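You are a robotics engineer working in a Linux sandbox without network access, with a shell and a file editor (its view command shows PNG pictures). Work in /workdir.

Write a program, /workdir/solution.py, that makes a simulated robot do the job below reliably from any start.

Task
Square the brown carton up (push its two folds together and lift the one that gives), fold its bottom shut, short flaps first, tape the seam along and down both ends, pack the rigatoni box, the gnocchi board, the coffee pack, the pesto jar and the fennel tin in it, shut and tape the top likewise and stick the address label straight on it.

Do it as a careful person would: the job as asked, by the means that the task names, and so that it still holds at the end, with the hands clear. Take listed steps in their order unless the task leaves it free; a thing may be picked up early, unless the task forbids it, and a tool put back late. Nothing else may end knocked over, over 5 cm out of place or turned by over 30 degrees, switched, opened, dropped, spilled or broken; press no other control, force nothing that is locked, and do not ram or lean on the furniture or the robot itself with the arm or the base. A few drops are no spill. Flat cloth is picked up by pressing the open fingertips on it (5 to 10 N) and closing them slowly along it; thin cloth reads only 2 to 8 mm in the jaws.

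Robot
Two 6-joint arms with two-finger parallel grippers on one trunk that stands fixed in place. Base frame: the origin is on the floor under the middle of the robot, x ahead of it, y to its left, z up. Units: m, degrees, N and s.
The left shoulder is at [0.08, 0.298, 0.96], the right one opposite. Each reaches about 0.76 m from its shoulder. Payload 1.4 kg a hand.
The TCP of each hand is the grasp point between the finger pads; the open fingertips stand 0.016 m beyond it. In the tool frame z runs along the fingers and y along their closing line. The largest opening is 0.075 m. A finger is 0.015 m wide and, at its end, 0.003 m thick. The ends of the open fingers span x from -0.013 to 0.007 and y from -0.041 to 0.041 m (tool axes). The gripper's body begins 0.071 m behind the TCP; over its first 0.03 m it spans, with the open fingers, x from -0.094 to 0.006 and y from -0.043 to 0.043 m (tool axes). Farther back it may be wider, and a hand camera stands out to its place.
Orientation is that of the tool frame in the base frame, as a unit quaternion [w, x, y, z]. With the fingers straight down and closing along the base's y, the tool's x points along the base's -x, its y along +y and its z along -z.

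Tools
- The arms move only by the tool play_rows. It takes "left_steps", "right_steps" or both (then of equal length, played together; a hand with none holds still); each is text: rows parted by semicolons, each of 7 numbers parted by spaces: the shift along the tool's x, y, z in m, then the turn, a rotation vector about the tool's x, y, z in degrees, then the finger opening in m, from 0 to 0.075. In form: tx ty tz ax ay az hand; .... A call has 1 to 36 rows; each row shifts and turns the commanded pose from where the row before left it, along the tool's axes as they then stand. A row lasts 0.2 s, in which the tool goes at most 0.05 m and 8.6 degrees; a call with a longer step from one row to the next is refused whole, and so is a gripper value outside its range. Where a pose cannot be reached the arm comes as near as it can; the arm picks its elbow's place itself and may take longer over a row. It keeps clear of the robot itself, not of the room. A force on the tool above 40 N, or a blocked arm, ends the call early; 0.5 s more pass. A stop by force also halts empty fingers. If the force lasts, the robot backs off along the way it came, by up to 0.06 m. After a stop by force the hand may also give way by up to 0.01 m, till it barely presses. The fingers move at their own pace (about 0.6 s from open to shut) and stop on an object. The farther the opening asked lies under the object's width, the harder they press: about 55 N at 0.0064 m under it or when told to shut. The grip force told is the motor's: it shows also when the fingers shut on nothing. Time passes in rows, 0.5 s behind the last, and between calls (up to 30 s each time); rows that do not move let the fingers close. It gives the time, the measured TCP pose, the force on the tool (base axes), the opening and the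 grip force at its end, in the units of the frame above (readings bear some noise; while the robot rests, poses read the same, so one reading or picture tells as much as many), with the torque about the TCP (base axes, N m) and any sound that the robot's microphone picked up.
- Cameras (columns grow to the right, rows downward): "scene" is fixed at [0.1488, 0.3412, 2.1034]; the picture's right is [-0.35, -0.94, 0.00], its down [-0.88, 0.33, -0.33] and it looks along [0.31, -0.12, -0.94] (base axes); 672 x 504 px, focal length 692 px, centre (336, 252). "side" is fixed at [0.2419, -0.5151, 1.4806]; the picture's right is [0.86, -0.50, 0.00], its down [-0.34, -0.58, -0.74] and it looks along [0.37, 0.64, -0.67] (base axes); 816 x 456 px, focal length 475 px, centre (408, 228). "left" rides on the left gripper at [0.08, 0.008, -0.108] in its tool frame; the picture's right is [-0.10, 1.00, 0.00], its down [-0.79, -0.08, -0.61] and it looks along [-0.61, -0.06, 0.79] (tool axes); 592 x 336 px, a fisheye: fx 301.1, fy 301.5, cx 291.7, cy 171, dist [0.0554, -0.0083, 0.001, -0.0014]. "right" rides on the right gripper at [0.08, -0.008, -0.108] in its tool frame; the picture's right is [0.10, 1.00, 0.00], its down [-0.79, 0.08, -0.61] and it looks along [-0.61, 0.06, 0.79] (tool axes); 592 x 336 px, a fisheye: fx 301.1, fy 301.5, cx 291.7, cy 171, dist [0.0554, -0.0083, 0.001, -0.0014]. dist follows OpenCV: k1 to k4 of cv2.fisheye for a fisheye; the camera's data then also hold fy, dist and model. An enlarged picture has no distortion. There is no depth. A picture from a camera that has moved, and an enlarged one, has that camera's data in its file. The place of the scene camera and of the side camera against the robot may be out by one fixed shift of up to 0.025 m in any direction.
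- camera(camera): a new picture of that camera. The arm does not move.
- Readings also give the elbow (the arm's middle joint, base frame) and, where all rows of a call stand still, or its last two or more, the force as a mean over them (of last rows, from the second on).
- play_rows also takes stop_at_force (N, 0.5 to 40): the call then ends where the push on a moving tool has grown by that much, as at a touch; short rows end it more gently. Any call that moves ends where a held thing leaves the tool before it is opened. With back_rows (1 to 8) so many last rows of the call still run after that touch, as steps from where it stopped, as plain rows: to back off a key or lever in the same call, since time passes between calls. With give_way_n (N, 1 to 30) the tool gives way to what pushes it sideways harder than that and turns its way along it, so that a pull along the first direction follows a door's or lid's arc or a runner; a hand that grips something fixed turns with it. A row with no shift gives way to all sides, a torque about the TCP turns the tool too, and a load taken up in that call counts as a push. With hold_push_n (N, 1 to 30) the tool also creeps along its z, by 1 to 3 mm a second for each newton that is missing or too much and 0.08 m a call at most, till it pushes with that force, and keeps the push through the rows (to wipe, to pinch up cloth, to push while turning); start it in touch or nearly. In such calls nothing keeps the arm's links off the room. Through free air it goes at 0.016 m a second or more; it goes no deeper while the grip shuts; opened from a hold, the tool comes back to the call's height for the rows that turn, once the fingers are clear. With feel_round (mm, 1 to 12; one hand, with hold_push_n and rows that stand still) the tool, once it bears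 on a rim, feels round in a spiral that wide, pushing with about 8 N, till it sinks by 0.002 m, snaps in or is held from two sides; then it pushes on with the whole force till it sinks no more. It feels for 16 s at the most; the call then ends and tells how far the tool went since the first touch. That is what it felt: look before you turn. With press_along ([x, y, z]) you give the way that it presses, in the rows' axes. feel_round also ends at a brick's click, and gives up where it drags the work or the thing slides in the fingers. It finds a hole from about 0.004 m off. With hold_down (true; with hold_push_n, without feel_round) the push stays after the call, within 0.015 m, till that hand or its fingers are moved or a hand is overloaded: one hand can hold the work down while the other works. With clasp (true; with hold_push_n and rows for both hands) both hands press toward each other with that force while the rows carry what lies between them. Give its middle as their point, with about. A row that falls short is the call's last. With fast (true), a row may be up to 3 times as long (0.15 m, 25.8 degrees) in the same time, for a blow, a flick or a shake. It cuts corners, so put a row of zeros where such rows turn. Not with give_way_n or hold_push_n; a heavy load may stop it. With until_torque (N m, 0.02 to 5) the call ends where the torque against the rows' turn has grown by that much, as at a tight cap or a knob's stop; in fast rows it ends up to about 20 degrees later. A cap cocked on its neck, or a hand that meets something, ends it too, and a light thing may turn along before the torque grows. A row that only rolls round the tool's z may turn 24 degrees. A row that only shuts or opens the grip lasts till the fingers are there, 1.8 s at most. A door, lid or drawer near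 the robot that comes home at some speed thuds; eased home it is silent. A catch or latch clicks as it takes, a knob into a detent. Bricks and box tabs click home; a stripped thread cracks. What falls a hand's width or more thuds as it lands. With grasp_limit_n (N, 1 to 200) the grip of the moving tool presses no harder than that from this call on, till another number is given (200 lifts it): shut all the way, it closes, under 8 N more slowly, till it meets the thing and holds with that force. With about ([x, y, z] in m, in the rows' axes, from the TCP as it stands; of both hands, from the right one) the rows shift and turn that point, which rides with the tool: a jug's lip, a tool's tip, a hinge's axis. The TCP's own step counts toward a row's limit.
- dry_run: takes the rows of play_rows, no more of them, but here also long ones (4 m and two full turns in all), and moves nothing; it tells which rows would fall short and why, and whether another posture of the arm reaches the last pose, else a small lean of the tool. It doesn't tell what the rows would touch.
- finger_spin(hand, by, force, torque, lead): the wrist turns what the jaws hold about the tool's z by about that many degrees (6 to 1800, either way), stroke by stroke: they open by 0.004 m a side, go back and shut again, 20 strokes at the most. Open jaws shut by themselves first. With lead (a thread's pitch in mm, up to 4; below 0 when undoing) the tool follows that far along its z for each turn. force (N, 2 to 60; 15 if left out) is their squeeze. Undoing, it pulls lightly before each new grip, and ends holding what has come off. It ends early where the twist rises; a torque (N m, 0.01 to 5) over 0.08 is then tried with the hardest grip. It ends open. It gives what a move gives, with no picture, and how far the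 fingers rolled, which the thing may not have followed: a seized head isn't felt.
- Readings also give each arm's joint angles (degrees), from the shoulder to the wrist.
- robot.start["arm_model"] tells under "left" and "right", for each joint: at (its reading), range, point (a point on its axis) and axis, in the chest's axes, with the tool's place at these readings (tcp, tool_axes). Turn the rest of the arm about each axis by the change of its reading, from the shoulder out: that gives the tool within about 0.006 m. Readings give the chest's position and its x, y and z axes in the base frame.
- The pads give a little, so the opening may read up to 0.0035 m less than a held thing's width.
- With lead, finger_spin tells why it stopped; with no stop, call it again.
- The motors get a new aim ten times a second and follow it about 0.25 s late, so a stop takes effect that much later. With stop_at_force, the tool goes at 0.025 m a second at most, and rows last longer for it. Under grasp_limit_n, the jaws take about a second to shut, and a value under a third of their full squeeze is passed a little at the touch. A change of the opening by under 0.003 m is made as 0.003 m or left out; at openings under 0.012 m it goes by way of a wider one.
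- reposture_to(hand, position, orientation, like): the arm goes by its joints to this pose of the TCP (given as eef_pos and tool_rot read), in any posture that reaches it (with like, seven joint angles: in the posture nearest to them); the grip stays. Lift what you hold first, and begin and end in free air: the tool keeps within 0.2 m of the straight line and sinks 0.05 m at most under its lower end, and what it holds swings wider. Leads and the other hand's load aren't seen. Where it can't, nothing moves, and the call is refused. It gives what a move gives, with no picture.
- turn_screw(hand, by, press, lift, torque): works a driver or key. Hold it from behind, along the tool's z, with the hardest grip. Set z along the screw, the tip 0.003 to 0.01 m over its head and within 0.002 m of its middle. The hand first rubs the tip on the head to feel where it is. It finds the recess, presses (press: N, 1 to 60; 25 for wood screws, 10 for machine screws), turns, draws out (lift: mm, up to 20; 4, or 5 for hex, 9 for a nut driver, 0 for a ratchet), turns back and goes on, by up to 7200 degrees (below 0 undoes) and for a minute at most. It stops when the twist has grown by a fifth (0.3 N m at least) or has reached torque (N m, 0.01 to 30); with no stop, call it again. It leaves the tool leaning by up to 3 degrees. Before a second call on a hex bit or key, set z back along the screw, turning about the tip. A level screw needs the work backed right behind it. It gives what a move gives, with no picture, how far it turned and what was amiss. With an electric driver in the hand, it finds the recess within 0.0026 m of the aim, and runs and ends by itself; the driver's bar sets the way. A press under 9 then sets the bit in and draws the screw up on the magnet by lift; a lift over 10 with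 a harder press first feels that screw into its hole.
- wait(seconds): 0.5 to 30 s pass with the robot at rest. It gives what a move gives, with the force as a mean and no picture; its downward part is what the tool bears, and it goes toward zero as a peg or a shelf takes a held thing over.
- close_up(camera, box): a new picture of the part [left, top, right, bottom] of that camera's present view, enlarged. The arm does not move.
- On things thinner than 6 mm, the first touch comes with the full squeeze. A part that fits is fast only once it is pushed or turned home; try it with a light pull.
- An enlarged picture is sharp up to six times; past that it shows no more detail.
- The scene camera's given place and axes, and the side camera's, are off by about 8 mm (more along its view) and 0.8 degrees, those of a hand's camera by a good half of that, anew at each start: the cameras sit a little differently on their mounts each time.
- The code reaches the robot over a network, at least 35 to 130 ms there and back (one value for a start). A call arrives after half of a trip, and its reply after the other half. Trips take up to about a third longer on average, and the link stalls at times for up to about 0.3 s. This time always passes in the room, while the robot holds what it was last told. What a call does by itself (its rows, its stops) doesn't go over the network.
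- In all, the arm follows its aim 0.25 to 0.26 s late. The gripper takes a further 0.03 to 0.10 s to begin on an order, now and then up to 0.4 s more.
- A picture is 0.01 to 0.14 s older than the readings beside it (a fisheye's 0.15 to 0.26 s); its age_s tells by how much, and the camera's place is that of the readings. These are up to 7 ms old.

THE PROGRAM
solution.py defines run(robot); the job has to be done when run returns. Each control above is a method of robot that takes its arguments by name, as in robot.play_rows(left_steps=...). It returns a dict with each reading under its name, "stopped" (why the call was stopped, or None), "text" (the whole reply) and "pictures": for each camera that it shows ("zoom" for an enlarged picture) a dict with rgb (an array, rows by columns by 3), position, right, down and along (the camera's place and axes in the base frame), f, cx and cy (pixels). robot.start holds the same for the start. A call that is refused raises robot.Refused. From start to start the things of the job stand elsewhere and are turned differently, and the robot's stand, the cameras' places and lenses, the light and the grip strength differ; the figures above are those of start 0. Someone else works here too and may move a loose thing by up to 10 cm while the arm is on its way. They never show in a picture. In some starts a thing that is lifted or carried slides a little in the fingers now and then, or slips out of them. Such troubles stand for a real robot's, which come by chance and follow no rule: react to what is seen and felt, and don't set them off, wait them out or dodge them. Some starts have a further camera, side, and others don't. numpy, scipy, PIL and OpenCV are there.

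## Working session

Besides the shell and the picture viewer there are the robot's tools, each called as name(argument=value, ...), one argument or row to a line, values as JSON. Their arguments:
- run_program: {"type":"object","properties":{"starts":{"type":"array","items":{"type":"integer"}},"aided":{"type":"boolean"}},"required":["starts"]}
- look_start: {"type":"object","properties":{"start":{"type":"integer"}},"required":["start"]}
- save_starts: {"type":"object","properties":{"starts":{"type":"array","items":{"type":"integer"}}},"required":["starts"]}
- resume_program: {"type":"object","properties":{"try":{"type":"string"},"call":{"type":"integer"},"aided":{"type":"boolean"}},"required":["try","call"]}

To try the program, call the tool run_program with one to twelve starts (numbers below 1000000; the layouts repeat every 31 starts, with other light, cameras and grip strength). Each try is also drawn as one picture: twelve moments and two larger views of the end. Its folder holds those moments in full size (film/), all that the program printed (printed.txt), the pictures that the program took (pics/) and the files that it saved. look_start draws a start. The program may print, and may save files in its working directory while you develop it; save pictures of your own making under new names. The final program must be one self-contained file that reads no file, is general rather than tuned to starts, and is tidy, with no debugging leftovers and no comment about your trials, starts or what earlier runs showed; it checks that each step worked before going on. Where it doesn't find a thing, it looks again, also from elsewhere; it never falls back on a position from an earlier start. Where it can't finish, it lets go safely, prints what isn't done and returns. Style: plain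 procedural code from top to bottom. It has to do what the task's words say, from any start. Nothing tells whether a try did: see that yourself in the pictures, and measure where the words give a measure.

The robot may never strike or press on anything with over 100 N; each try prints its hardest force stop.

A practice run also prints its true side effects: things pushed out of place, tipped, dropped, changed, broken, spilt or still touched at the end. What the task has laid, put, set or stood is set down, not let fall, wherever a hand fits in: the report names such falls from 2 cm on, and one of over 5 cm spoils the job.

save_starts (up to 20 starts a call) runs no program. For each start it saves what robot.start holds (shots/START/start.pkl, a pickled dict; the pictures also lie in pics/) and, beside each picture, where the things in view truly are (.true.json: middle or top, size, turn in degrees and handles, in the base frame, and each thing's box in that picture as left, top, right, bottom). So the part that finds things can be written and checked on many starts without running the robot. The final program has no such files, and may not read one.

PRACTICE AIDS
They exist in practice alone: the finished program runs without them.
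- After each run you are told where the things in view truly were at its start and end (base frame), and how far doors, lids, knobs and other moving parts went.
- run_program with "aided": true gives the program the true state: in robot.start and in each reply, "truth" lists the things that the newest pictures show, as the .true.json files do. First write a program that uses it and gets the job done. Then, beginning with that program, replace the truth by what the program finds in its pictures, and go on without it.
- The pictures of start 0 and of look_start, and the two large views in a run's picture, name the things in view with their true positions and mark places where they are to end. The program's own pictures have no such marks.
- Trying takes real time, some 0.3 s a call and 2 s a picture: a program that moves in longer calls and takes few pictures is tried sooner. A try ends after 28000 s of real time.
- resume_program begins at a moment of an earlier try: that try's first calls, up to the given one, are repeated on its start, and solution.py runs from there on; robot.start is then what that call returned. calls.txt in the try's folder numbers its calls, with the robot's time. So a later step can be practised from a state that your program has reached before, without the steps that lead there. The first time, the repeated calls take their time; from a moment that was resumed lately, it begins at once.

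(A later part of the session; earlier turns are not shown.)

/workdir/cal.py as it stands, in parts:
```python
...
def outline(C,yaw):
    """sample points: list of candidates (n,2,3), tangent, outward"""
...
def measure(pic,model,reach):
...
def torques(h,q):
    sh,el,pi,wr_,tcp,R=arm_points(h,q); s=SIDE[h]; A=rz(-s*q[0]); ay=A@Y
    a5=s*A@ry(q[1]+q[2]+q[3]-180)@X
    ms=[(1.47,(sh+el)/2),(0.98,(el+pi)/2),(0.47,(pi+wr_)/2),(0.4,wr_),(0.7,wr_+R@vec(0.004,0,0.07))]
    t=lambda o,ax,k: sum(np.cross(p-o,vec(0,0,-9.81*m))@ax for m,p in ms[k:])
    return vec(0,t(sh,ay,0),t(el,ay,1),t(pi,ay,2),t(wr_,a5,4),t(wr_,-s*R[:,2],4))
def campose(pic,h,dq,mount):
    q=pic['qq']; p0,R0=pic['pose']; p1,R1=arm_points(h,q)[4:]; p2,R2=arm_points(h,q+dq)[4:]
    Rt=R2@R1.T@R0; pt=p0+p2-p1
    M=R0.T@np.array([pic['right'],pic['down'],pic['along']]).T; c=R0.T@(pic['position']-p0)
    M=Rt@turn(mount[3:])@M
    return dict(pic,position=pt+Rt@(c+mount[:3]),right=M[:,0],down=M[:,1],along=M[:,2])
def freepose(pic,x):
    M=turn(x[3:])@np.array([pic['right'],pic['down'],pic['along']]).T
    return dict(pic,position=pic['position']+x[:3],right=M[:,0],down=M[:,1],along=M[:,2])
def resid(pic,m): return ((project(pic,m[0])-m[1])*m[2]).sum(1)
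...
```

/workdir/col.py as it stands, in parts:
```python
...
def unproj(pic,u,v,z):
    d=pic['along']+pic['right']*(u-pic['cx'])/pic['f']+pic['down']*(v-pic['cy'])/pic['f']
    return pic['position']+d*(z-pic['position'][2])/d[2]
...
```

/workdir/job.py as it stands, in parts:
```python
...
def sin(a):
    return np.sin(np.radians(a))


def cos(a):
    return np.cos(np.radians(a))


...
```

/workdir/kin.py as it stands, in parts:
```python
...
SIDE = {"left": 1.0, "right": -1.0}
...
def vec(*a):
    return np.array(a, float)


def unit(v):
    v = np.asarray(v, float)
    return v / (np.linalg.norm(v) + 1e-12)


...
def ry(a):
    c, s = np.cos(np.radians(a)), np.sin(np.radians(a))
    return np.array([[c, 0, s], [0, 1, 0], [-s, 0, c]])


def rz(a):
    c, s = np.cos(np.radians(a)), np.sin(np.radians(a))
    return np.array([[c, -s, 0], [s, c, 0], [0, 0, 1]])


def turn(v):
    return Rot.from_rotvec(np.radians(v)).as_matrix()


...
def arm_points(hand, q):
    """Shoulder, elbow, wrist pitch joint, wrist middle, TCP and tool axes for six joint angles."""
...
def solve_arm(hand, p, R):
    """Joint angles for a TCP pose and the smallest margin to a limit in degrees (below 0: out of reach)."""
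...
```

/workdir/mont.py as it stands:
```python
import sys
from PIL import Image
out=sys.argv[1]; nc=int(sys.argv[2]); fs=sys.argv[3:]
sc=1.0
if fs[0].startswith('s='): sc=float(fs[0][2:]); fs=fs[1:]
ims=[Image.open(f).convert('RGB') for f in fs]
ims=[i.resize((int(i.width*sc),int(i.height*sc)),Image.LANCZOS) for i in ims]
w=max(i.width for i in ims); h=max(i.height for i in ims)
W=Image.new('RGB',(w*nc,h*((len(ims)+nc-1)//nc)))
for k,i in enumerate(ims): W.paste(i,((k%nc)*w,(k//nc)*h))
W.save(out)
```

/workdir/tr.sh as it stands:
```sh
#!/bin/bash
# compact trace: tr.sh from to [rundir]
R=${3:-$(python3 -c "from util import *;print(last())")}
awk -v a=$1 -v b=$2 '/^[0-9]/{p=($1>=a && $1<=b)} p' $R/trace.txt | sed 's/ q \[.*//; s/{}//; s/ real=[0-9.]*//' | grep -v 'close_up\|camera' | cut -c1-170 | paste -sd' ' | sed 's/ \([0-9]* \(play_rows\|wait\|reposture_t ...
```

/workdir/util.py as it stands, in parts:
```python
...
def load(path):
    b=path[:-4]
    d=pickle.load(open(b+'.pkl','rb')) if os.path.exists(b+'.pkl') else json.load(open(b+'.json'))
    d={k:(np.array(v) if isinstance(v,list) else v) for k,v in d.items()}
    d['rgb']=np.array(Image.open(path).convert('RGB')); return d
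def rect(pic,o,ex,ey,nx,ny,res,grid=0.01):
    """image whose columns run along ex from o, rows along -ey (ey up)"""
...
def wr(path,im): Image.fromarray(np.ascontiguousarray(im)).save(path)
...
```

View /workdir/v/m.png

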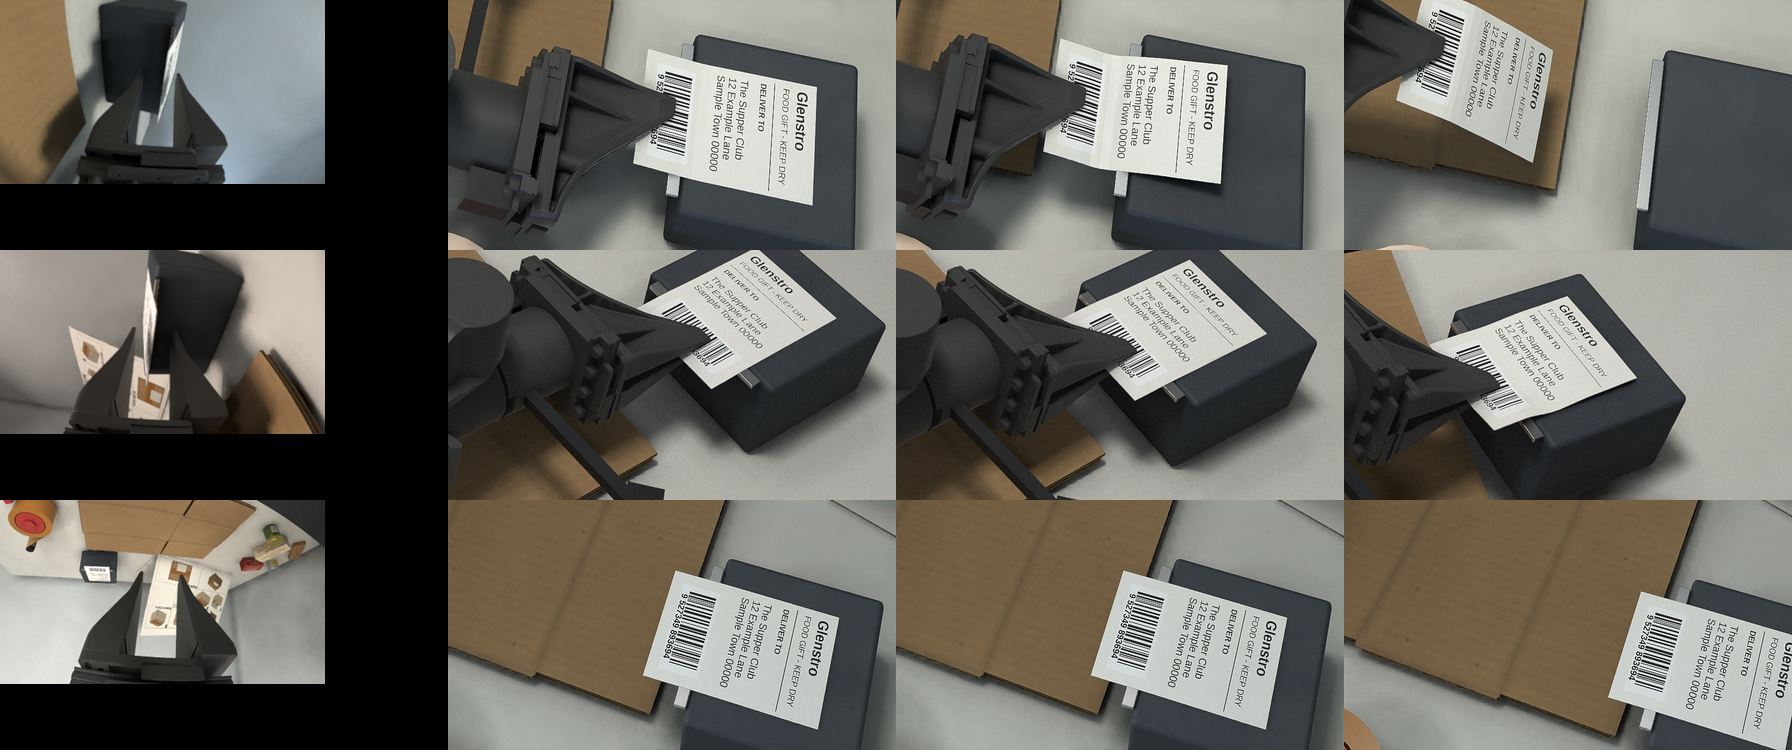

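```bash
cd /workdir; ./tr.sh 58 61 runs/048_start19 | cut -c1-400; ./tr.sh 58 65 runs/048_start7 | cut -c1-300; grep -h '!!' runs/048_*/trace.txt | cut -c1-220 | sort | uniq -c | sort -rn | head -12
cat > t.py <<'E'
from util import *
ims=[]
for k in range(3):
    pic=load('runs/048_start9/geo%d.png'%k); p,R=pickle.load(open('runs/048_start9/geo%d_pose.pkl'%k,'rb'))
    if k==1: ims.append(rect(pic,p+R@vec(-0.13,0,0.03)+0*Z,R@X,-R@Z,520,480,0.0005))
    else: ims.append(rect(pic,p+R@vec(-0.02,-0.13,0.03),R@Y,-R@Z,520,480,0.0005))
    print(R.T@unit(pic['position']-p))
wr('v/m.png',np.hstack(ims))
E
python3 t.py; python3 mont.py v/m2.png 3 s=0.7 runs/048_start9/geo?.png
```

```text
58 t=81.9 r cmd [0.502 -0.346 0.815] err [-299 81 170] rot [-76 23 53] F [-1 0 1] w 0.0304  ["right hand out of reach, approached as far as the arm can: row 4 (row 4: the arm would meet the robot's body; short by 0.012 m and 5.0 degrees)", 'head pan,
60 t=82.9 r cmd [0.516 -0.334 0.832] err [-313 69 152] rot [-69 21 48] F [-1 -1 2] w 0.0304  ["right hand out of reach, approached as far as the arm can: row 1 (row 1: the arm would meet the robot's body; short by 0.01 m and 2.0 degrees)", 'head pan, 
58 t=85.6 r cmd [0.595 -0.341 0.815] err [-0 -0 1] rot [-0 2 -0] F [-1 0 3] w 0.0302
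60 t=87.7 r cmd [0.641 -0.355 0.815] err [-3 0 -0] rot [-0 -0 -1] F [-15 3 6] w 0.0302  ['the left forearm leant on something, up to 5 N']
62 t=89.7 r cmd [0.641 -0.355 0.815] err [-1 -1 8] rot [-0 -2 -1] F [-11 4 6] w 0.0000  ['the left forearm leant on something, up to 5 N']
64 t=91.9 r cmd [0.619 -0.348 0.823] err [-1 -0 -5] rot [-0 1 0] F [3 0 -4] w 0.0000
     29     !! None ['head pan, tilt: [7.7, 60.5]']
      2     !! None ['the left forearm leant on something, up to 5 N']
      1     !! None ['the left forearm leant on something, up to 7 N']
      1     !! None ['the left forearm leant on something, up to 4 N']
      1     !! None ['the left forearm leant on something, up to 14 N']
      1     !! None ["right hand out of reach, approached as far as the arm can: row 4 (row 4: the arm would meet the robot's body; short by 0.012 m and 6.0 degrees)"]
      1     !! None ["right hand out of reach, approached as far as the arm can: row 4 (row 4: the arm would meet the robot's body; short by 0.012 m and 5.0 degrees)", 'head pan, tilt: [7.7, 60.5]']
      1     !! None ["right hand out of reach, approached as far as the arm can: row 1 (row 1: the arm would meet the robot's body; short by 0.029 m and 7.0 degrees)", 'head pan, tilt: [7.7, 60.5]']
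      1     !! None ["right hand out of reach, approached as far as the arm can: row 1 (row 1: the arm would meet the robot's body; short by 0.027 m and 7.0 degrees)"]
      1     !! None ["right hand out of reach, approached as far as the arm can: row 1 (row 1: the arm would meet the robot's body; short by 0.01 m and 4.0 degrees)"]
      1     !! None ["right hand out of reach, approached as far as the arm can: row 1 (row 1: the arm would meet the robot's body; short by 0.01 m and 3.0 degrees)"]
      1     !! None ["right hand out of reach, approached as far as the arm can: row 1 (row 1: the arm would meet the robot's body; short by 0.01 m and 3.0 degrees)", 'head pan, tilt: [7.7, 60.5]']
[-0.33   -0.3279 -0.8852]
[ 0.3291 -0.3315 -0.8842]
[-0.3311 -0.332  -0.8833]
```

View /workdir/v/m2.png

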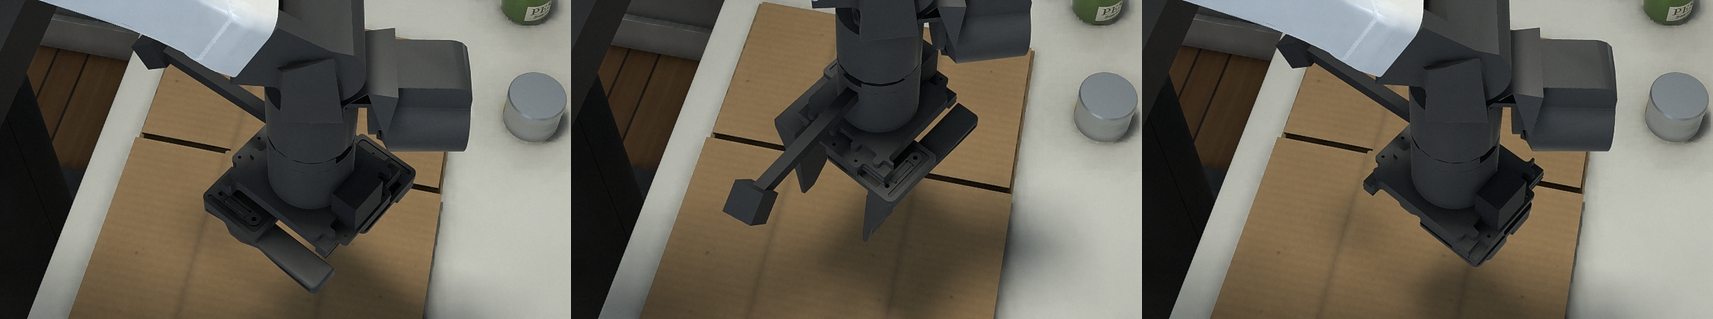

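```bash
cd /workdir; for d in runs/048_*; do grep -B2 'leant' $d/trace.txt | grep -v '^--' | cut -c1-130 | sed "s|^|$(basename $d) |" | head -12; done; cat runs/048_start7/printed.txt | head; python3 mont.py v/m.png 4 s=0.66 $(for n in 7 19 24 3 0 9 5 28; do echo runs/048_start$n/scene.png; done)
```

```text
048_start7 8 play_rows t=6.8 real=5.0 {}
048_start7     l cmd [0.247 0.071 1.189] err [-0.  2. -1.] rot [ 1. -0. -0.] ff [0. 0. 0.] F [-0.  1. -4.] w 0.0750 q [36.1, -26.4, 0.0, 92.5
048_start7     !! None ['the left forearm leant on something, up to 7 N']
048_start7 32 play_rows t=41.2 real=3.5 {}
048_start7     l cmd [0.167 0.25  0.99 ] err [ 0. -2.  1.] rot [-0.  0. -0.] ff [0. 0. 0.] F [ 1. -1.  4.] w 0.0750 q [25.4, -54.6, 0.0, 129.
048_start7     !! None ['the left forearm leant on something, up to 14 N']
048_start7 33 play_rows t=43.0 real=4.0 {}
048_start7     r cmd [ 0.324 -0.277  1.132] err [-1. -1. -2.] rot [ 0.  0. -0.] ff [0. 0. 0.] F [-1.  2. -3.] w 0.0750 q [-2.5, -35.3, 0.0, 1
048_start7     !! None ['the left forearm leant on something, up to 4 N']
048_start7 60 play_rows t=87.7 real=5.4 {}
048_start7     r cmd [ 0.641 -0.355  0.815] err [-3.  0. -0.] rot [-0. -0. -1.] ff [0. 0. 0.] F [-15.   3.   6.] w 0.0302 q [5.4, 64.5, 0.0, 
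048_start7     !! None ['the left forearm leant on something, up to 5 N']
```

View /workdir/v/m.png

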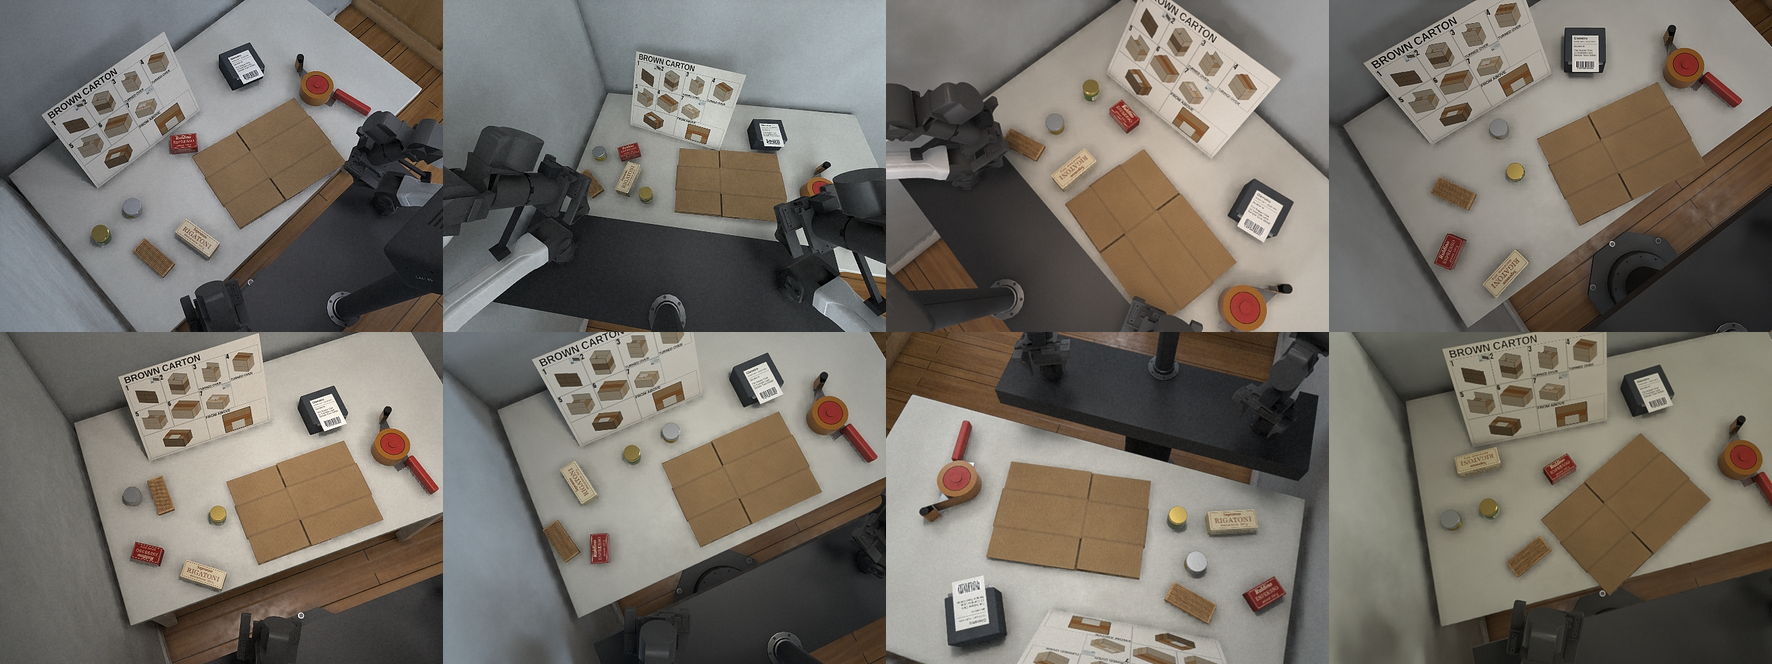

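```bash
cd /workdir; cat > t.py <<'E'
from col import *
k=1/0.66
for n,uvs in ((7,[(8,180),(95,295),(421,95),(270,268)]),(19,[(600-443,92),(565-443,190)]),(3,[(1343-1329,122),(1466-1329,331)]),(0,[(74,422-332),(131,626-332)]),(9,[(500-443,408-332),(580-443,617-332)])):
    pic=load('runs/048_start%d/scene.png'%n); print(n,[unproj(pic,u*k,v*k,0.74)[:2].round(3) for u,v in uvs])
E
python3 t.py
cat > cal2.py <<'E'
from cal import *
store={}
for st in (9,0,3,5,7,10,14,19,24,28):
    T=pickle.load(open(f'runs/048_start{st}/truth.pkl','rb'))
    c=T['brown carton']; C=vec(*c['centre'][:2],0.74); yaw=c['yaw']
    pv=[(vec(*T[k]['pivot'])) for k in T if k.endswith('back wall')]
    if pv: d=C-pv[0]; yaw=np.degrees(np.arctan2(d[1],d[0]))-180
    model=outline(C,yaw)
    for h in SIDE:
        pics=[load(f) for f in sorted(glob.glob(f'runs/048_start{st}/c_{h}_*.png'))]
        for p in pics: p['f32']=p['rgb'].astype('f4'); p['qq']=solve_arm(h,*p['pose'])[0]; p['tau']=torques(h,p['qq'])
        ms=[]
        for p in pics:
            x=np.zeros(6)
            for reach in (30,20,10,5,3):
                m=measure(freepose(p,x),model,reach)
                x=least_squares(lambda x: np.r_[resid(freepose(p,x),m),x[:3]/0.02,x[3:]/5],x,loss='soft_l1',f_scale=0.5).x
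            ms.append(m); p['rms']=np.sqrt(np.median(resid(freepose(p,x),m)**2)); p['x']=x
        store[st,h]=([{k:v for k,v in p.items() if k not in('rgb','f32')} for p in pics],ms)
        print(st,h,round(yaw,1),[(len(m[0]),round(float(p['rms']),2)) for p,m in zip(pics,ms)])
pickle.dump(store,open('cal2.pkl','wb'))
E
python3 cal2.py 2>&1 | cut -c1-170
```

```text
7 [array([0.943, 0.443]), array([0.471, 0.46 ]), array([ 0.231, -0.758]), array([0.179, 0.041])]
19 [array([0.841, 0.466]), array([0.282, 0.437])]
3 [array([1.042, 0.51 ]), array([0.329, 0.528])]
0 [array([1.028, 0.547]), array([0.325, 0.555])]
9 [array([0.927, 0.474]), array([0.222, 0.48 ])]
9 left -90.0 [(100, 0.17), (71, 0.12), (102, 0.23), (98, 0.14), (97, 0.15), (79, 0.11), (94, 0.12), (66, 0.13), (91, 0.16), (84, 0.15), (73, 0.15)]
9 right -90.0 [(83, 0.11), (83, 0.12), (67, 0.08), (69, 0.13), (75, 0.12), (79, 0.12), (71, 0.13), (74, 0.14), (63, 0.17), (66, 0.18), (74, 0.13)]
0 left -90.0 [(73, 0.13), (63, 0.18), (87, 0.13), (73, 0.1), (83, 0.17), (83, 0.18), (82, 0.23), (71, 0.1), (88, 0.14), (71, 0.08), (73, 0.09)]
0 right -90.0 [(85, 0.12), (78, 0.15), (90, 0.16), (70, 0.1), (71, 0.13), (75, 0.15), (75, 0.08), (65, 0.21), (76, 0.14), (91, 0.15), (90, 0.13)]
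3 left -99.6 [(45, 0.14), (57, 0.18), (69, 0.18), (60, 0.12), (57, 0.13), (78, 0.14), (65, 0.15), (74, 0.1), (82, 0.23), (81, 0.14), (48, 0.15)]
3 right -99.6 [(68, 0.1), (75, 0.19), (73, 0.21), (63, 0.16), (67, 0.15), (63, 0.1), (66, 0.09), (60, 0.12), (59, 0.12), (55, 0.25), (78, 0.21)]
5 left -81.3 [(73, 0.15), (70, 0.11), (105, 0.16), (98, 0.12), (91, 0.09), (82, 0.09), (93, 0.14), (70, 0.14), (95, 0.14), (91, 0.21), (70, 0.17)]
5 right -81.3 [(79, 0.1), (79, 0.14), (70, 0.14), (67, 0.15), (76, 0.08), (77, 0.16), (71, 0.12), (81, 0.24), (60, 0.12), (74, 0.14), (70, 0.07)]
7 left -101.1 [(79, 0.15), (61, 0.14), (85, 0.15), (70, 0.13), (61, 0.11), (89, 0.19), (76, 0.22), (51, 0.1), (70, 0.11), (87, 0.12), (89, 0.27)]
7 right -101.1 [(70, 0.11), (63, 0.12), (67, 0.14), (62, 0.09), (65, 0.1), (79, 0.18), (69, 0.12), (76, 0.11), (68, 0.13), (66, 0.15), (58, 0.23)]
10 left -90.0 [(73, 0.17), (83, 0.16), (79, 0.12), (92, 0.14), (77, 0.16), (79, 0.22), (84, 0.19), (72, 0.15), (78, 0.12), (74, 0.15), (82, 0.12)]
10 right -90.0 [(75, 0.13), (93, 0.12), (91, 0.21), (88, 0.13), (60, 0.15), (70, 0.19), (73, 0.14), (68, 0.1), (53, 0.18), (73, 0.12), (67, 0.13)]
14 left -84.4 [(37, 0.09), (53, 0.16), (56, 0.16), (55, 0.12), (60, 0.16), (86, 0.14), (84, 0.18), (43, 0.11), (60, 0.13), (57, 0.2), (54, 0.09)]
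14 right -84.4 [(43, 0.1), (43, 0.05), (43, 0.07), (60, 0.15), (71, 0.11), (51, 0.12), (50, 0.07), (52, 0.12), (66, 0.14), (71, 0.14), (58, 0.11)]
19 left -87.8 [(65, 0.13), (84, 0.1), (88, 0.17), (76, 0.2), (79, 0.17), (93, 0.16), (90, 0.15), (63, 0.24), (89, 0.16), (61, 0.2), (90, 0.17)]
19 right -87.8 [(71, 0.16), (71, 0.16), (62, 0.18), (68, 0.14), (66, 0.26), (62, 0.12), (69, 0.13), (80, 0.14), (62, 0.16), (63, 0.21), (65, 0.16)]
24 left -95.3 [(43, 1.0), (61, 0.52), (48, 0.41), (49, 0.12), (76, 0.17), (80, 0.24), (59, 0.47), (88, 0.19), (72, 0.1), (86, 0.12), (86, 0.1)]
24 right -95.3 [(78, 0.12), (76, 0.21), (75, 0.18), (71, 0.16), (67, 0.21), (67, 0.22), (70, 0.14), (73, 0.19), (84, 0.32), (66, 0.11), (72, 0.24)]
28 left -62.5 [(64, 0.21), (80, 0.14), (63, 0.16), (56, 0.41), (69, 0.09), (54, 0.11), (74, 0.17), (82, 0.13), (64, 0.18), (62, 0.15), (79, 0.13)]
28 right -62.5 [(66, 0.12), (85, 0.17), (67, 0.11), (67, 0.11), (72, 0.33), (70, 0.2), (73, 0.17), (89, 0.26), (71, 0.35), (77, 0.22), (62, 0.16)]
```

```bash
cd /workdir; cat > t.py <<'E'
from cal import *
store=pickle.load(open('cal2.pkl','rb'))
rows=[]
for (st,h),(pics,ms) in store.items():
    if st==24 and h=='left': continue
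    def dqs(x,p,mode):
        return x[:6]+(x[12:18]*np.sign(p['qcmd']-p['prev']) if mode else 0)
    def res(x,mode):
        r=[resid(campose(p,h,dqs(x,p,mode),x[6:12]),m) for p,m in zip(pics,ms)]
        return np.r_[np.concatenate(r),x[:6]/3,x[6:9]/0.005,x[9:12]/0.6,x[12:]/1]
    for mode in (0,1):
        o=least_squares(res,np.zeros(18),args=(mode,),loss='soft_l1',f_scale=1,x_scale=np.r_[np.ones(6),[.003]*3,np.ones(9)]); x=o.x
        E=[]
        for p,m in zip(pics,ms):
            q=campose(p,h,dqs(x,p,mode),x[6:12])
            y=least_squares(lambda y: np.r_[resid(freepose(q,y),m),y[:3]/0.01,y[3:]/3],np.zeros(6),loss='soft_l1',f_scale=0.5,x_scale=[.003]*3+[1]*3).x
            tcp=p['pose'][0]; E.append(np.r_[1000*(y[:3]+turn(y[3:])@(tcp-q['position'])-(tcp-q['position'])),y[3:]])
        print('%2d %s'%(st,h[0]),'px %.2f'%np.median(abs(o.fun)),'dq',x[:6].round(1),'m',(x[6:9]*1000).round(0),x[9:12].round(1),x[12:].round(2) if mode else '','rms',np.sqrt((np.array(E)**2).mean(0)).round(1))
E
python3 t.py | sed 's/  */ /g'
```

```text
 9 l px 0.51 dq [-0.1 0.3 0.4 0.3 1. -1.3] m [ 4. 2. -6.] [-0. 0.6 0.1] rms [2.7 2.2 1.1 0.4 0.3 0.2]
 9 l px 0.31 dq [-0.1 0.3 0.2 0.4 1. -1.4] m [ 5. 2. -5.] [-0.1 0.5 0. ] [-0.12 -0. -0.03 -0.13 -0.08 0.02] rms [2.5 2. 1. 0.3 0.2 0.2]
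 9 r px 0.46 dq [-0.1 0.2 -1.1 1.8 0.9 -1.5] m [-0. 3. -4.] [ 0.6 -0.1 -0.4] rms [1.7 2.5 0.8 0.2 0.3 0.3]
 9 r px 0.34 dq [-0. 0.2 -1. 1.8 0.9 -1.5] m [-1. 2. -4.] [ 0.6 -0. -0.4] [-0.06 -0.1 -0.07 -0.04 0.02 -0.05] rms [1.4 2.5 0.8 0.2 0.3 0.2]
 0 l px 0.39 dq [ 0.5 0.3 -0.4 -0.4 1.1 -1.2] m [-1. 1. -2.] [-0.2 -0.2 0. ] rms [1.8 1.3 1.4 0.2 0.3 0.3]
 0 l px 0.34 dq [ 0.4 0.3 -0.2 -0.6 1. -1.2] m [-1. 0. -3.] [-0.2 -0.3 0. ] [-0.15 0.01 0.01 0.01 -0.11 -0.09] rms [1.8 1.2 1.3 0.2 0.3 0.2]
 0 r px 0.76 dq [-0.7 1.1 -2. 2.4 -1.1 -2. ] m [-2. 8. 9.] [0. 0. 0.1] rms [2.2 2.8 1.3 0.3 0.4 0.2]
 0 r px 0.49 dq [-0.7 1.7 -2.9 3. -0.9 -1.8] m [-1. 7. 10.] [-0.3 -0.2 -0. ] [-0.13 -0.17 0.04 0.1 -0.02 -0.29] rms [2.6 2.6 1.4 0.3 0.4 0.4]
 3 l px 0.62 dq [-1.4 0.7 0.6 1.4 -1.5 0.2] m [-7. 5. -3.] [ 0.5 0.5 -0.2] rms [3.6 3.2 2.6 0.6 0.4 0.2]
 3 l px 0.49 dq [-1.2 0.8 0.1 1.7 -1.2 0.5] m [-4. 4. -2.] [ 0.4 0.1 -0.2] [-0.11 0.03 0.07 -0.13 -0.03 0.1 ] rms [3. 2.4 2.1 0.4 0.4 0.2]
 3 r px 0.92 dq [-1.3 -0.2 -0.4 2. -2.6 -4.1] m [-5. 2. 9.] [ 0.6 0.1 -0.1] rms [13.4 11.9 6.8 1.7 1.1 1.5]
 3 r px 0.57 dq [-1.2 1. -2. 3. -2.6 -4.4] m [-3. 3. 9.] [ 0.8 -0.2 -0.1] [-0.12 -0.27 -0.32 -0.36 0.03 0.04] rms [11.6 12.5 7.5 1.9 1.1 1.3]
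 5 l px 0.86 dq [-2.2 0.2 0.8 2.4 -1.8 -2.3] m [-1. -0. -2.] [0.4 0.8 0.1] rms [2.8 3.5 3.4 0.8 0.2 0.6]
 5 l px 0.58 dq [-2.1 1. -0.6 3.3 -1.9 -2.7] m [ 2. -0. 0.] [0.3 0.3 0.1] [-0.17 0.07 0.26 0.02 -0.14 0.1 ] rms [2.1 2.5 2.9 0.6 0.4 0.3]
 5 r px 0.46 dq [-0.4 -0.4 -0.1 0.9 0.4 2.5] m [-7. -1. 8.] [-0.1 -0.2 0.3] rms [2.3 2.3 2.1 0.3 0.4 0.3]
 5 r px 0.34 dq [-0.3 -0.1 -0.5 1.1 0.5 2.6] m [-7. -2. 8.] [-0.1 -0.2 0.2] [-0.12 -0.19 -0.11 -0.08 -0. -0.01] rms [1.9 2.3 1.8 0.3 0.4 0.2]
 7 l px 0.43 dq [-0.7 0.8 0.2 0.8 -0. 1.1] m [5. 3. 1.] [ 0.1 -0.4 -0. ] rms [1.9 1.3 1.8 0.3 0.2 0.3]
 7 l px 0.36 dq [-0.7 0.7 0.4 0.5 -0. 1.1] m [5. 3. 0.] [ 0. -0.4 -0. ] [-0.08 -0.08 -0.08 -0.08 0.01 -0.05] rms [1.8 1.1 1.9 0.3 0.2 0.2]
 7 r px 1.42 dq [-1. 0.6 -2.9 5.7 0.4 2.1] m [-2. -2. 21.] [-0.8 -1.3 -0.1] rms [8. 3.1 4.3 0.7 1.5 0.7]
 7 r px 0.80 dq [-1. 2.3 -5.2 7.3 0.3 1.8] m [-2. 2. 21.] [-0.2 -1.2 -0.2] [-0.43 -0.51 -0.06 -0.19 -0.27 0.09] rms [5.6 3.4 3.8 0.7 1. 0.5]
10 l px 0.70 dq [-0.6 0.4 0. 1.7 0.8 3.5] m [-12. 2. 3.] [ 0.4 0.6 -0.2] rms [1.8 3.4 3. 0.5 0.3 0.3]
10 l px 0.52 dq [-0.4 0.4 -0.1 1.7 1. 3.8] m [-9. 2. 3.] [ 0.4 0.4 -0.2] [-0.06 -0.13 -0.07 -0.1 0.02 -0.04] rms [2. 2.5 2.3 0.4 0.3 0.3]
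10 r px 0.59 dq [ 0.5 0.2 -0.8 0.6 2. -2.8] m [-6. 2. 7.] [ 0.2 -0.7 -0.2] rms [2.6 2.4 1.3 0.2 0.5 0.1]
10 r px 0.50 dq [ 0.6 0.7 -1.7 1.2 2.1 -3. ] m [-6. 1. 8.] [-0. -0.8 -0.1] [-0.13 -0.07 0.04 -0.04 -0.08 -0.06] rms [3. 2. 1.1 0.2 0.5 0.2]
14 l px 0.47 dq [-0.7 0.4 -0.3 1.4 -0. 3.6] m [-1. 2. 3.] [ 0.3 -0.1 -0.1] rms [5.9 2.7 4.6 0.7 0.4 0.8]
14 l px 0.40 dq [-0.8 0.6 -0.3 1.3 -0.2 3.6] m [-1. 0. 3.] [-0. -0.1 -0.1] [-0.09 -0. -0.11 -0.15 -0.02 -0.04] rms [5.9 2.9 4.5 0.7 0.4 0.7]
14 r px 0.60 dq [-0.4 -0.7 1.3 0.8 0.1 -1.3] m [-1. 1. 2.] [ 0.4 -0. -0.2] rms [3.8 1.4 1.6 0.2 0.3 0.3]
14 r px 0.39 dq [-0.5 -0.1 0.2 1.6 0.1 -1.4] m [-1. 1. 4.] [ 0.4 -0.1 -0.2] [-0.09 -0.19 -0.04 -0.07 -0.11 -0.12] rms [2.4 1.1 1.2 0.2 0.2 0.3]
19 l px 0.47 dq [-1.4 0.5 0.4 0.2 -2.8 1.6] m [ 4. 3. -0.] [ 0.1 -0.6 -0.3] rms [2.1 1.3 1.1 0.2 0.3 0.3]
19 l px 0.38 dq [-1.4 0.4 0.5 0.1 -2.8 1.8] m [ 4. 3. -0.] [ 0.1 -0.6 -0.2] [-0.07 -0.02 -0.19 -0.25 0.02 0.05] rms [2.1 1.4 1. 0.2 0.3 0.3]
19 r px 0.71 dq [ 0.7 1.1 -1.6 1.7 1.2 -4.2] m [-6. 1. 4.] [ 0.5 0.3 -0.1] rms [2.1 2.9 1.5 0.4 0.4 0.2]
19 r px 0.72 dq [ 0.5 1.5 -2.7 2.6 1.3 -4.3] m [-4. 2. 7.] [ 0.6 0.1 -0. ] [-0.24 -0.16 -0.04 -0.11 -0.19 -0.25] rms [2.3 3.4 1.5 0.5 0.5 0.2]
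24 r px 0.43 dq [ 0.2 0.5 0.3 -0.1 0.6 -2.5] m [-1. -1. -2.] [0.4 0.1 0.1] rms [1.4 4.1 0.8 0.4 0.3 0.2]
24 r px 0.40 dq [ 0.1 0.3 0.3 0.1 0.6 -2.6] m [-1. -1. -1.] [0.3 0.1 0. ] [-0.11 0.01 0.02 -0.03 -0.07 -0.1 ] rms [1.3 3.7 0.7 0.4 0.3 0.2]
28 l px 0.72 dq [-0.1 0. -0.2 1.4 1.2 -0.2] m [-0. 6. 4.] [ 0.7 -0.3 0. ] rms [5.4 5.3 5.8 0.7 1.3 0.5]
28 l px 0.47 dq [-0. -0.2 -0.5 1.8 1.4 -0.3] m [-2. 5. 5.] [ 0.6 -0.1 -0.1] [-0.13 -0.01 0.06 -0.14 -0.12 -0. ] rms [5. 5.2 5.5 0.7 1.1 0.6]
28 r px 0.98 dq [-0.5 1. -2.2 3.3 0.8 0.2] m [-2. 4. 10.] [-0.5 0.1 0.2] rms [2.5 2.8 2.4 0.4 0.5 0.3]
28 r px 0.57 dq [-0.3 1.3 -2.6 3.5 0.9 0.4] m [-1. 4. 9.] [-0.5 -0.1 0.2] [-0.16 -0.04 0.07 -0.04 0. 0.21] rms [2.4 2.5 2.3 0.3 0.4 0.3]
```

```bash
cd /workdir; cat > cal3.py <<'E'
from cal import *
store=pickle.load(open('cal2.pkl','rb'))
D={}
def axes(h,q):
    sh,el,pi,w,tcp,R=arm_points(h,q); s=SIDE[h]; A=rz(-s*q[0]); ay=A@Y
    return [(vec(0.06,0.3*s,0.96),-s*Z),(sh,ay),(el,ay),(pi,ay),(w,s*A@ry(q[1]+q[2]+q[3]-180)@X),(w,-s*R[:,2])],(sh,el,pi,w,tcp,R,A)
for key,(pics,ms) in store.items():
    h=key[1]; L=[]
    for p,m in zip(pics,ms):
        f=lambda x: resid(freepose(p,x),m)
        o=least_squares(lambda x: np.r_[f(x),x[:3]/0.1,x[3:]/20],p['x'],loss='cauchy',f_scale=0.3,x_scale=[.003]*3+[1]*3)
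        r=f(o.x); w=1/(1+(r/0.4)**2); J=np.array([(f(o.x+d)-r)/d.sum() for d in np.diag([1e-4]*3+[0.01]*3)]).T
        H=J.T@(J*w[:,None])/w.sum()
        if p['rms']>0.3: continue
        ax,pts=axes(h,p['qq']); c=p['position']
        rot=lambda o_,a: np.r_[np.radians(1)*np.cross(a,c-o_),a]
        tr=lambda a: np.r_[0.001*a,0,0,0]
        Jq=np.array([rot(*a) for a in ax]).T; sh,el,pi,w_,tcp,R,A=pts
        mount=np.array([tr(R[:,i]) for i in range(3)]+[rot(c,R[:,i]) for i in range(3)]).T
        base=np.array([tr(a) for a in(X,Y,Z)]+[rot(ax[0][0],a) for a in (X,Y)]).T
        ln=np.array([tr(unit(el-sh)),tr(unit(pi-el)),tr(unit(w_-pi)),tr(A@X),tr(A@Y)]).T
        tw=np.array([rot(sh,A@X),rot(sh,unit(el-sh)),rot(el,np.cross(A@Y,unit(el-sh))),rot(el,unit(pi-el)),rot(pi,np.cross(A@Y,unit(pi-el))),rot(pi,unit(w_-pi)),rot(w_,np.cross(ax[4][1],ax[5][1]))]).T
        q=p['qq']; 
        L.append(dict(x=o.x,H=H,tcp=tcp,c=c,q=q,F=dict(off=(Jq,2),mount=(mount,np.r_[[5]*3,[0.5]*3]),base=(base,np.r_[[3]*3,.3,.3]),len=(ln,3),tw=(tw,0.5),
          dirn=(Jq*np.sign(p['qcmd']-p['prev']),0.2),lag=(Jq*np.clip(p['qcmd']-q,-1,1),0.5),sag=((Jq*p['tau']/vec(1,8,5,1.5,1,0.3))[:,1:],0.5),gsign=((Jq*np.tanh(p['tau']/0.1))[:,3:],0.3),
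          h1=(np.hstack([Jq*sin(q),Jq*cos(q)]),1),h2=(np.hstack([Jq*sin(2*q),Jq*cos(2*q)]),0.5),gain=(Jq*(q-vec(0,0,100,50,90,0))/60,1))))
    if len(L)>=8: D[key]=L
def fit(L,names,sig=0.15):
    A=[np.hstack([d['F'][n][0]*d['F'][n][1] for n in names]) for d in L]
    H=np.eye(A[0].shape[1])+sum(a.T@d['H']@a for a,d in zip(A,L))/sig**2*4; g=sum(a.T@d['H']@d['x'] for a,d in zip(A,L))/sig**2*4
    return np.linalg.solve(H,g),A
def score(names):
    e=[];cv=[]
    for key,L in D.items():
        x,A=fit(L,names); e.append(np.sqrt(np.mean([(a@x-d['x'])@d['H']@(a@x-d['x']) for a,d in zip(A,L)])))
        c=[]
        for i,d in enumerate(L):
            y,_=fit(L[:i]+L[i+1:],names); r=A[i]@y-d['x']; c.append(r@d['H']@r)
        cv.append(np.sqrt(np.mean(c)))
    print('%-40s fit %.2f cv %.2f max %.2f'%(' '.join(names),np.mean(e),np.mean(cv),np.max(cv)))
if __name__=='__main__':
  b=['off','mount']; score(b)
  for n in ('base','len','tw','dirn','lag','sag','gsign','h1','h2','gain'): score(b+[n])
  for n in ('base','len','tw','lag','sag','gsign','h1','h2','gain'): score(b+['dirn',n])
  score(b+['dirn','sag','gain']);score(b+['dirn','sag','h1']);score(b+['dirn','sag','h1','base','len','tw'])
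E
python3 cal3.py
```

```text
off mount                                fit 1.11 cv 1.66 max 3.25
off mount base                           fit 0.61 cv 1.05 max 2.19
off mount len                            fit 0.81 cv 1.43 max 2.59
off mount tw                             fit 0.92 cv 1.83 max 3.08
off mount dirn                           fit 0.80 cv 1.71 max 3.26
off mount lag                            fit 0.87 cv 1.74 max 3.31
off mount sag                            fit 0.83 cv 1.40 max 2.71
off mount gsign                          fit 0.96 cv 1.86 max 5.13
off mount h1                             fit 0.64 cv 1.76 max 3.82
off mount h2                             fit 0.63 cv 1.91 max 4.35
off mount gain                           fit 0.71 cv 1.25 max 2.60
off mount dirn base                      fit 0.46 cv 1.18 max 3.42
off mount dirn len                       fit 0.61 cv 1.69 max 4.30
off mount dirn tw                        fit 0.67 cv 2.10 max 4.11
off mount dirn lag                       fit 0.68 cv 2.21 max 4.79
off mount dirn sag                       fit 0.63 cv 1.48 max 3.48
off mount dirn gsign                     fit 0.72 cv 1.71 max 3.61
off mount dirn h1                        fit 0.52 cv 2.00 max 6.78
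off mount dirn h2                        fit 0.51 cv 2.26 max 8.52
off mount dirn gain                      fit 0.58 cv 1.53 max 4.45
off mount dirn sag gain                  fit 0.53 cv 1.56 max 3.98
off mount dirn sag h1                    fit 0.48 cv 2.02 max 6.12
off mount dirn sag h1 base len tw        fit 0.25 cv 1.62 max 5.87
```

```bash
cd /workdir; cat > t.py <<'E'
from cal3 import *
def pooled(shared,perhand,own,show=True):
    keys=list(D); d0=D[keys[0]][0]
    n=lambda names: sum(d0['F'][k][0].shape[1] for k in names)
    ns,nh,no=n(shared),n(perhand),n(own); N=ns+2*nh+len(keys)*no
    cat=lambda d,names: np.hstack([d['F'][k][0]*d['F'][k][1] for k in names]) if names else np.zeros((6,0))
    H=np.eye(N); g=np.zeros(N); As=[]
    for i,key in enumerate(keys):
        for d in D[key]:
            a=np.zeros((6,N)); a[:,:ns]=cat(d,shared); j=ns+nh*(key[1]=='right'); a[:,j:j+nh]=cat(d,perhand); j=ns+2*nh+i*no; a[:,j:j+no]=cat(d,own)
            H+=a.T@d['H']@a*20; g+=a.T@d['H']@d['x']*20; As.append((a,d))
    x=np.linalg.solve(H,g); print(shared,perhand,own,'fit %.2f'%np.sqrt(np.mean([(a@x-d['x'])@d['H']@(a@x-d['x']) for a,d in As])))
    def pr(names,v,tag):
        j=0; s=tag
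        for k in names:
            m=d0['F'][k][0].shape[1]; s+=' %s %s'%(k,(v[j:j+m]*d0['F'][k][1]).round(2 if tag in 'SLR' else 1)); j+=m
        print('   ',s.replace('  ',' '))
    if show:
        pr(shared,x[:ns],'S'); pr(perhand,x[ns:],'L'); pr(perhand,x[ns+nh:],'R')
    if show>1:
        for i,key in enumerate(keys): pr(own,x[ns+2*nh+i*no:],str(key))
pooled(['dirn'],[],['off','mount'])
pooled(['dirn','sag'],[],['off','mount'])
pooled(['dirn','sag','len'],['base'],['off','mount'])
pooled(['dirn','sag','len','gain'],['base','tw'],['off','mount'])
pooled(['dirn','sag','len'],[],['off','mount','base'],2)
pooled(['dirn','sag','len'],['base'],['off','mount','gain'],0)
pooled(['dirn','sag','len'],['base'],['off','mount','len'],0)
pooled(['dirn','sag','len'],['base'],['off','mount','sag'],0)
pooled(['dirn','sag','len'],['base'],['off','mount','dirn'],0)
E
python3 t.py
```

```text
['dirn'] [] ['off', 'mount'] fit 1.02
    S dirn [-0.13 -0.14 -0.07 -0.07 -0.05 -0.05]
    L
    R
['dirn', 'sag'] [] ['off', 'mount'] fit 0.95
    S dirn [-0.15 -0.07 -0.06 -0.04 -0.07 -0. ] sag [-0.31 1.08 0.1 -0.23 0.1 ]
    L
    R
['dirn', 'sag', 'len'] ['base'] ['off', 'mount'] fit 0.76
    S dirn [-0.11 -0.06 -0.04 -0.03 -0.06 -0.03] sag [0.09 0.78 0.33 1.14 0.18] len [ 0.82 1.23 -2.2 -0.18 0.56]
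    L base [ 2.75 5.25 -2.54 -0.38 -0.87]
    R base [ 5.17 -2.48 0.31 0.08 -0.61]
['dirn', 'sag', 'len', 'gain'] ['base', 'tw'] ['off', 'mount'] fit 0.74
    S dirn [-0.12 -0.07 -0.04 -0.03 -0.06 -0.03] sag [ 0.17 0.87 0.35 1.59 -0.33] len [ 0.13 -0.37 -1.34 1.04 -0.45] gain [-0.03 0.14 0.17 -0.02 0.27 -0.08]
    L base [ 3.02 5.12 -2.82 -0.28 -0.83] tw [-0.01 -0.14 0.07 -0.13 0.13 -0.11 -0.23]
    R base [ 5.33 -3.  -0.09 0.15 -0.63] tw [-0.29 0.08 0.07 0.11 0.16 -0.02 0.12]
['dirn', 'sag', 'len'] [] ['off', 'mount', 'base'] fit 0.54
    S dirn [-0.11 -0.05 -0.03 -0.02 -0.05 -0.04] sag [0.11 0.44 0.5 0.79 0.24] len [ 0.36 0.41 -1.07 -0.59 0.5 ]
    L
    R
    (9, 'left') off [ 0.2 0.4 -0.3 0.2 0.9 -1. ] mount [ 4.6 0.9 -1.9 -0.  0.5 0.1] base [ 1.5 3.6 1.8 0. -0.3]
    (9, 'right') off [ 0.3 0.9 -1.  0.9 0.7 -1.5] mount [-0.1 1.6 -2.8 0.4 0.1 -0.1] base [ 0.2 -2.7 2.6 -0.1 -0.7]
    (0, 'left') off [ 0.2 0.8 -0.8 -1.1 1. -1.4] mount [-3.  1.5 0.8 -0.1 -0.  0.1] base [-4.8 -0.3 3. -0.1 -0.3]
    (0, 'right') off [-0.5 0. -0.9 1.6 -1.4 -1.4] mount [-0.5 4.3 9.8 -0.2 -0.1 -0.2] base [ 5.4 0.  0. -0.4 -0.1]
    (3, 'left') off [-0.6 0.9 -0.8 2.5 -1.4 1.1] mount [ 1.3 2. -1.9 0.2 -0.2 -0.1] base [ 8.6 2.1 -1.8 0.1 -0.5]
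    (3, 'right') off [-0.2 1.1 -1.4 2.6 -2.5 -3.5] mount [ 0.  1.4 9.5 0.3 -0.6 -0.2] base [12.7 -7.8 -1.1 0.3 -0.5]
    (5, 'left') off [-1.  1. -0.8 3.4 -2.2 -1.5] mount [ 6.6 -3.8 -0.6 -0. -0.  0.2] base [12.3 3.9 -3.3 -0.1 -0.7]
    (5, 'right') off [-0.1 0. -0.2 0.5 0.3 2.7] mount [-6. -2.3 6.8 -0. -0.2 0.2] base [ 4. -1.2 1.9 0. -0.2]
    (7, 'left') off [-0.3 0.8 -0.3 0.5 -0.2 1.4] mount [ 4.9 0.1 4.2 -0.2 -0.4 -0.1] base [ 3.6 4.2 2.4 -0. -0.2]
    (7, 'right') off [-0.1 0.8 -0.6 4.6 0.3 2.2] mount [-0.8 1.4 7.1 0.1 -0.6 0.1] base [19.2 -4.8 -0.  0.7 -0.6]
    (10, 'left') off [ 0.2 0.6 -0.6 2.3 1.1 4.1] mount [-5.8 -1.1 4.1 0.  0.1 -0.2] base [ 8.9 3.2 -0.5 -0.2 -0.5]
    (10, 'right') off [ 0.5 -0.1 -0.6 0.2 2. -3. ] mount [-6.5 -1.  8.9 -0.1 -0.7 -0.2] base [ 1.  1.8 0.1 -0. -0.3]
    (14, 'left') off [ 0.1 1.2 -1.9 1.3 -0.4 4.2] mount [-3.4 -1.4 2.  0.  0.3 -0.2] base [ 1.4 9.6 -5.9 -0. -0.2]
    (14, 'right') off [-0.1 -0.2 0.4 1.1 -0. -1.3] mount [ 1.1 -0.9 4.2 0.1 -0.3 -0.1] base [ 5.6 -0.7 1.9 -0.3 -0.2]
    (19, 'left') off [-1.2 1.1 -0.4 0.2 -3.  2.2] mount [ 3.1 1.4 4.3 0. -0.5 -0.2] base [ 0.6 5.1 0.4 -0.3 -0.8]
    (19, 'right') off [ 0.6 0.7 -0.6 1.3 1.2 -4.1] mount [-3.5 0.8 3.4 0.4 0.2 -0.3] base [ 7.4 0.8 -0.4 -0. -0.7]
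    (24, 'right') off [ 0.3 0.3 -0.3 0.4 0.6 -2.3] mount [ 0.3 -1.4 1.6 0.4 -0.1 -0.1] base [ 1.6 0.1 -0.3 -0.1 -0.3]
    (28, 'left') off [ 0.3 -0. -0.3 1.3 1.1 0. ] mount [-2.1 2.5 3.7 0.4 -0. -0.1] base [ 3.9 1.6 -2.5 -0.2 -0.6]
    (28, 'right') off [ 0.3 1. -1.4 2.7 0.8 1.2] mount [ 1.5 2.9 5.8 -0.4 -0.1 0. ] base [ 9.6 -1.1 0.7 -0.1 -0.5]
['dirn', 'sag', 'len'] ['base'] ['off', 'mount', 'gain'] fit 0.60
['dirn', 'sag', 'len'] ['base'] ['off', 'mount', 'len'] fit 0.61
['dirn', 'sag', 'len'] ['base'] ['off', 'mount', 'sag'] fit 0.65
['dirn', 'sag', 'len'] ['base'] ['off', 'mount', 'dirn'] fit 0.65
```

```bash
cd /workdir; python3 - <<'E'
s=open('cal3.py').read()
s=s.replace("F=dict(off=(Jq,2),","F=dict(off=(Jq,2),jt=(np.array([rot(tcp,a[1]) for a in ax]).T,2),jt3=(np.array([rot(tcp,a[1]) for a in ax[3:]]).T,2),tt=(np.array([rot(tcp,R[:,i]) for i in range(3)]).T,2),bt=(np.array([rot(tcp,a) for a in (X,Y,Z)]).T,2),tr=(base[:,:3],8),trA=(np.array([tr(A@a) for a in (X,Y,Z)]).T,8),trT=(np.array([tr(R@a) for a in (X,Y,Z)]).T,8),")
open('cal3.py','w').write(s)
E
sed -i '/^pooled(/d' t.py; cat >> t.py <<'E'
for own in (['off','mount','tr'],['off','mount','trA'],['off','mount','jt3'],['off','mount','jt'],['off','mount','bt'],['jt','mount'],['jt','mount','tr'],['jt3','mount','tr'],['tt','mount','tr'],['off','mount','jt3','tr']):
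    pooled(['dirn','sag','len'],[],own,0)
E
python3 t.py; cp t.py cal4.py
```

```text
['dirn', 'sag', 'len'] [] ['off', 'mount', 'tr'] fit 0.57
['dirn', 'sag', 'len'] [] ['off', 'mount', 'trA'] fit 0.76
['dirn', 'sag', 'len'] [] ['off', 'mount', 'jt3'] fit 0.85
['dirn', 'sag', 'len'] [] ['off', 'mount', 'jt'] fit 0.82
['dirn', 'sag', 'len'] [] ['off', 'mount', 'bt'] fit 0.79
['dirn', 'sag', 'len'] [] ['jt', 'mount'] fit 1.32
['dirn', 'sag', 'len'] [] ['jt', 'mount', 'tr'] fit 0.89
['dirn', 'sag', 'len'] [] ['jt3', 'mount', 'tr'] fit 0.96
['dirn', 'sag', 'len'] [] ['tt', 'mount', 'tr'] fit 2.11
['dirn', 'sag', 'len'] [] ['off', 'mount', 'jt3', 'tr'] fit 0.56
```

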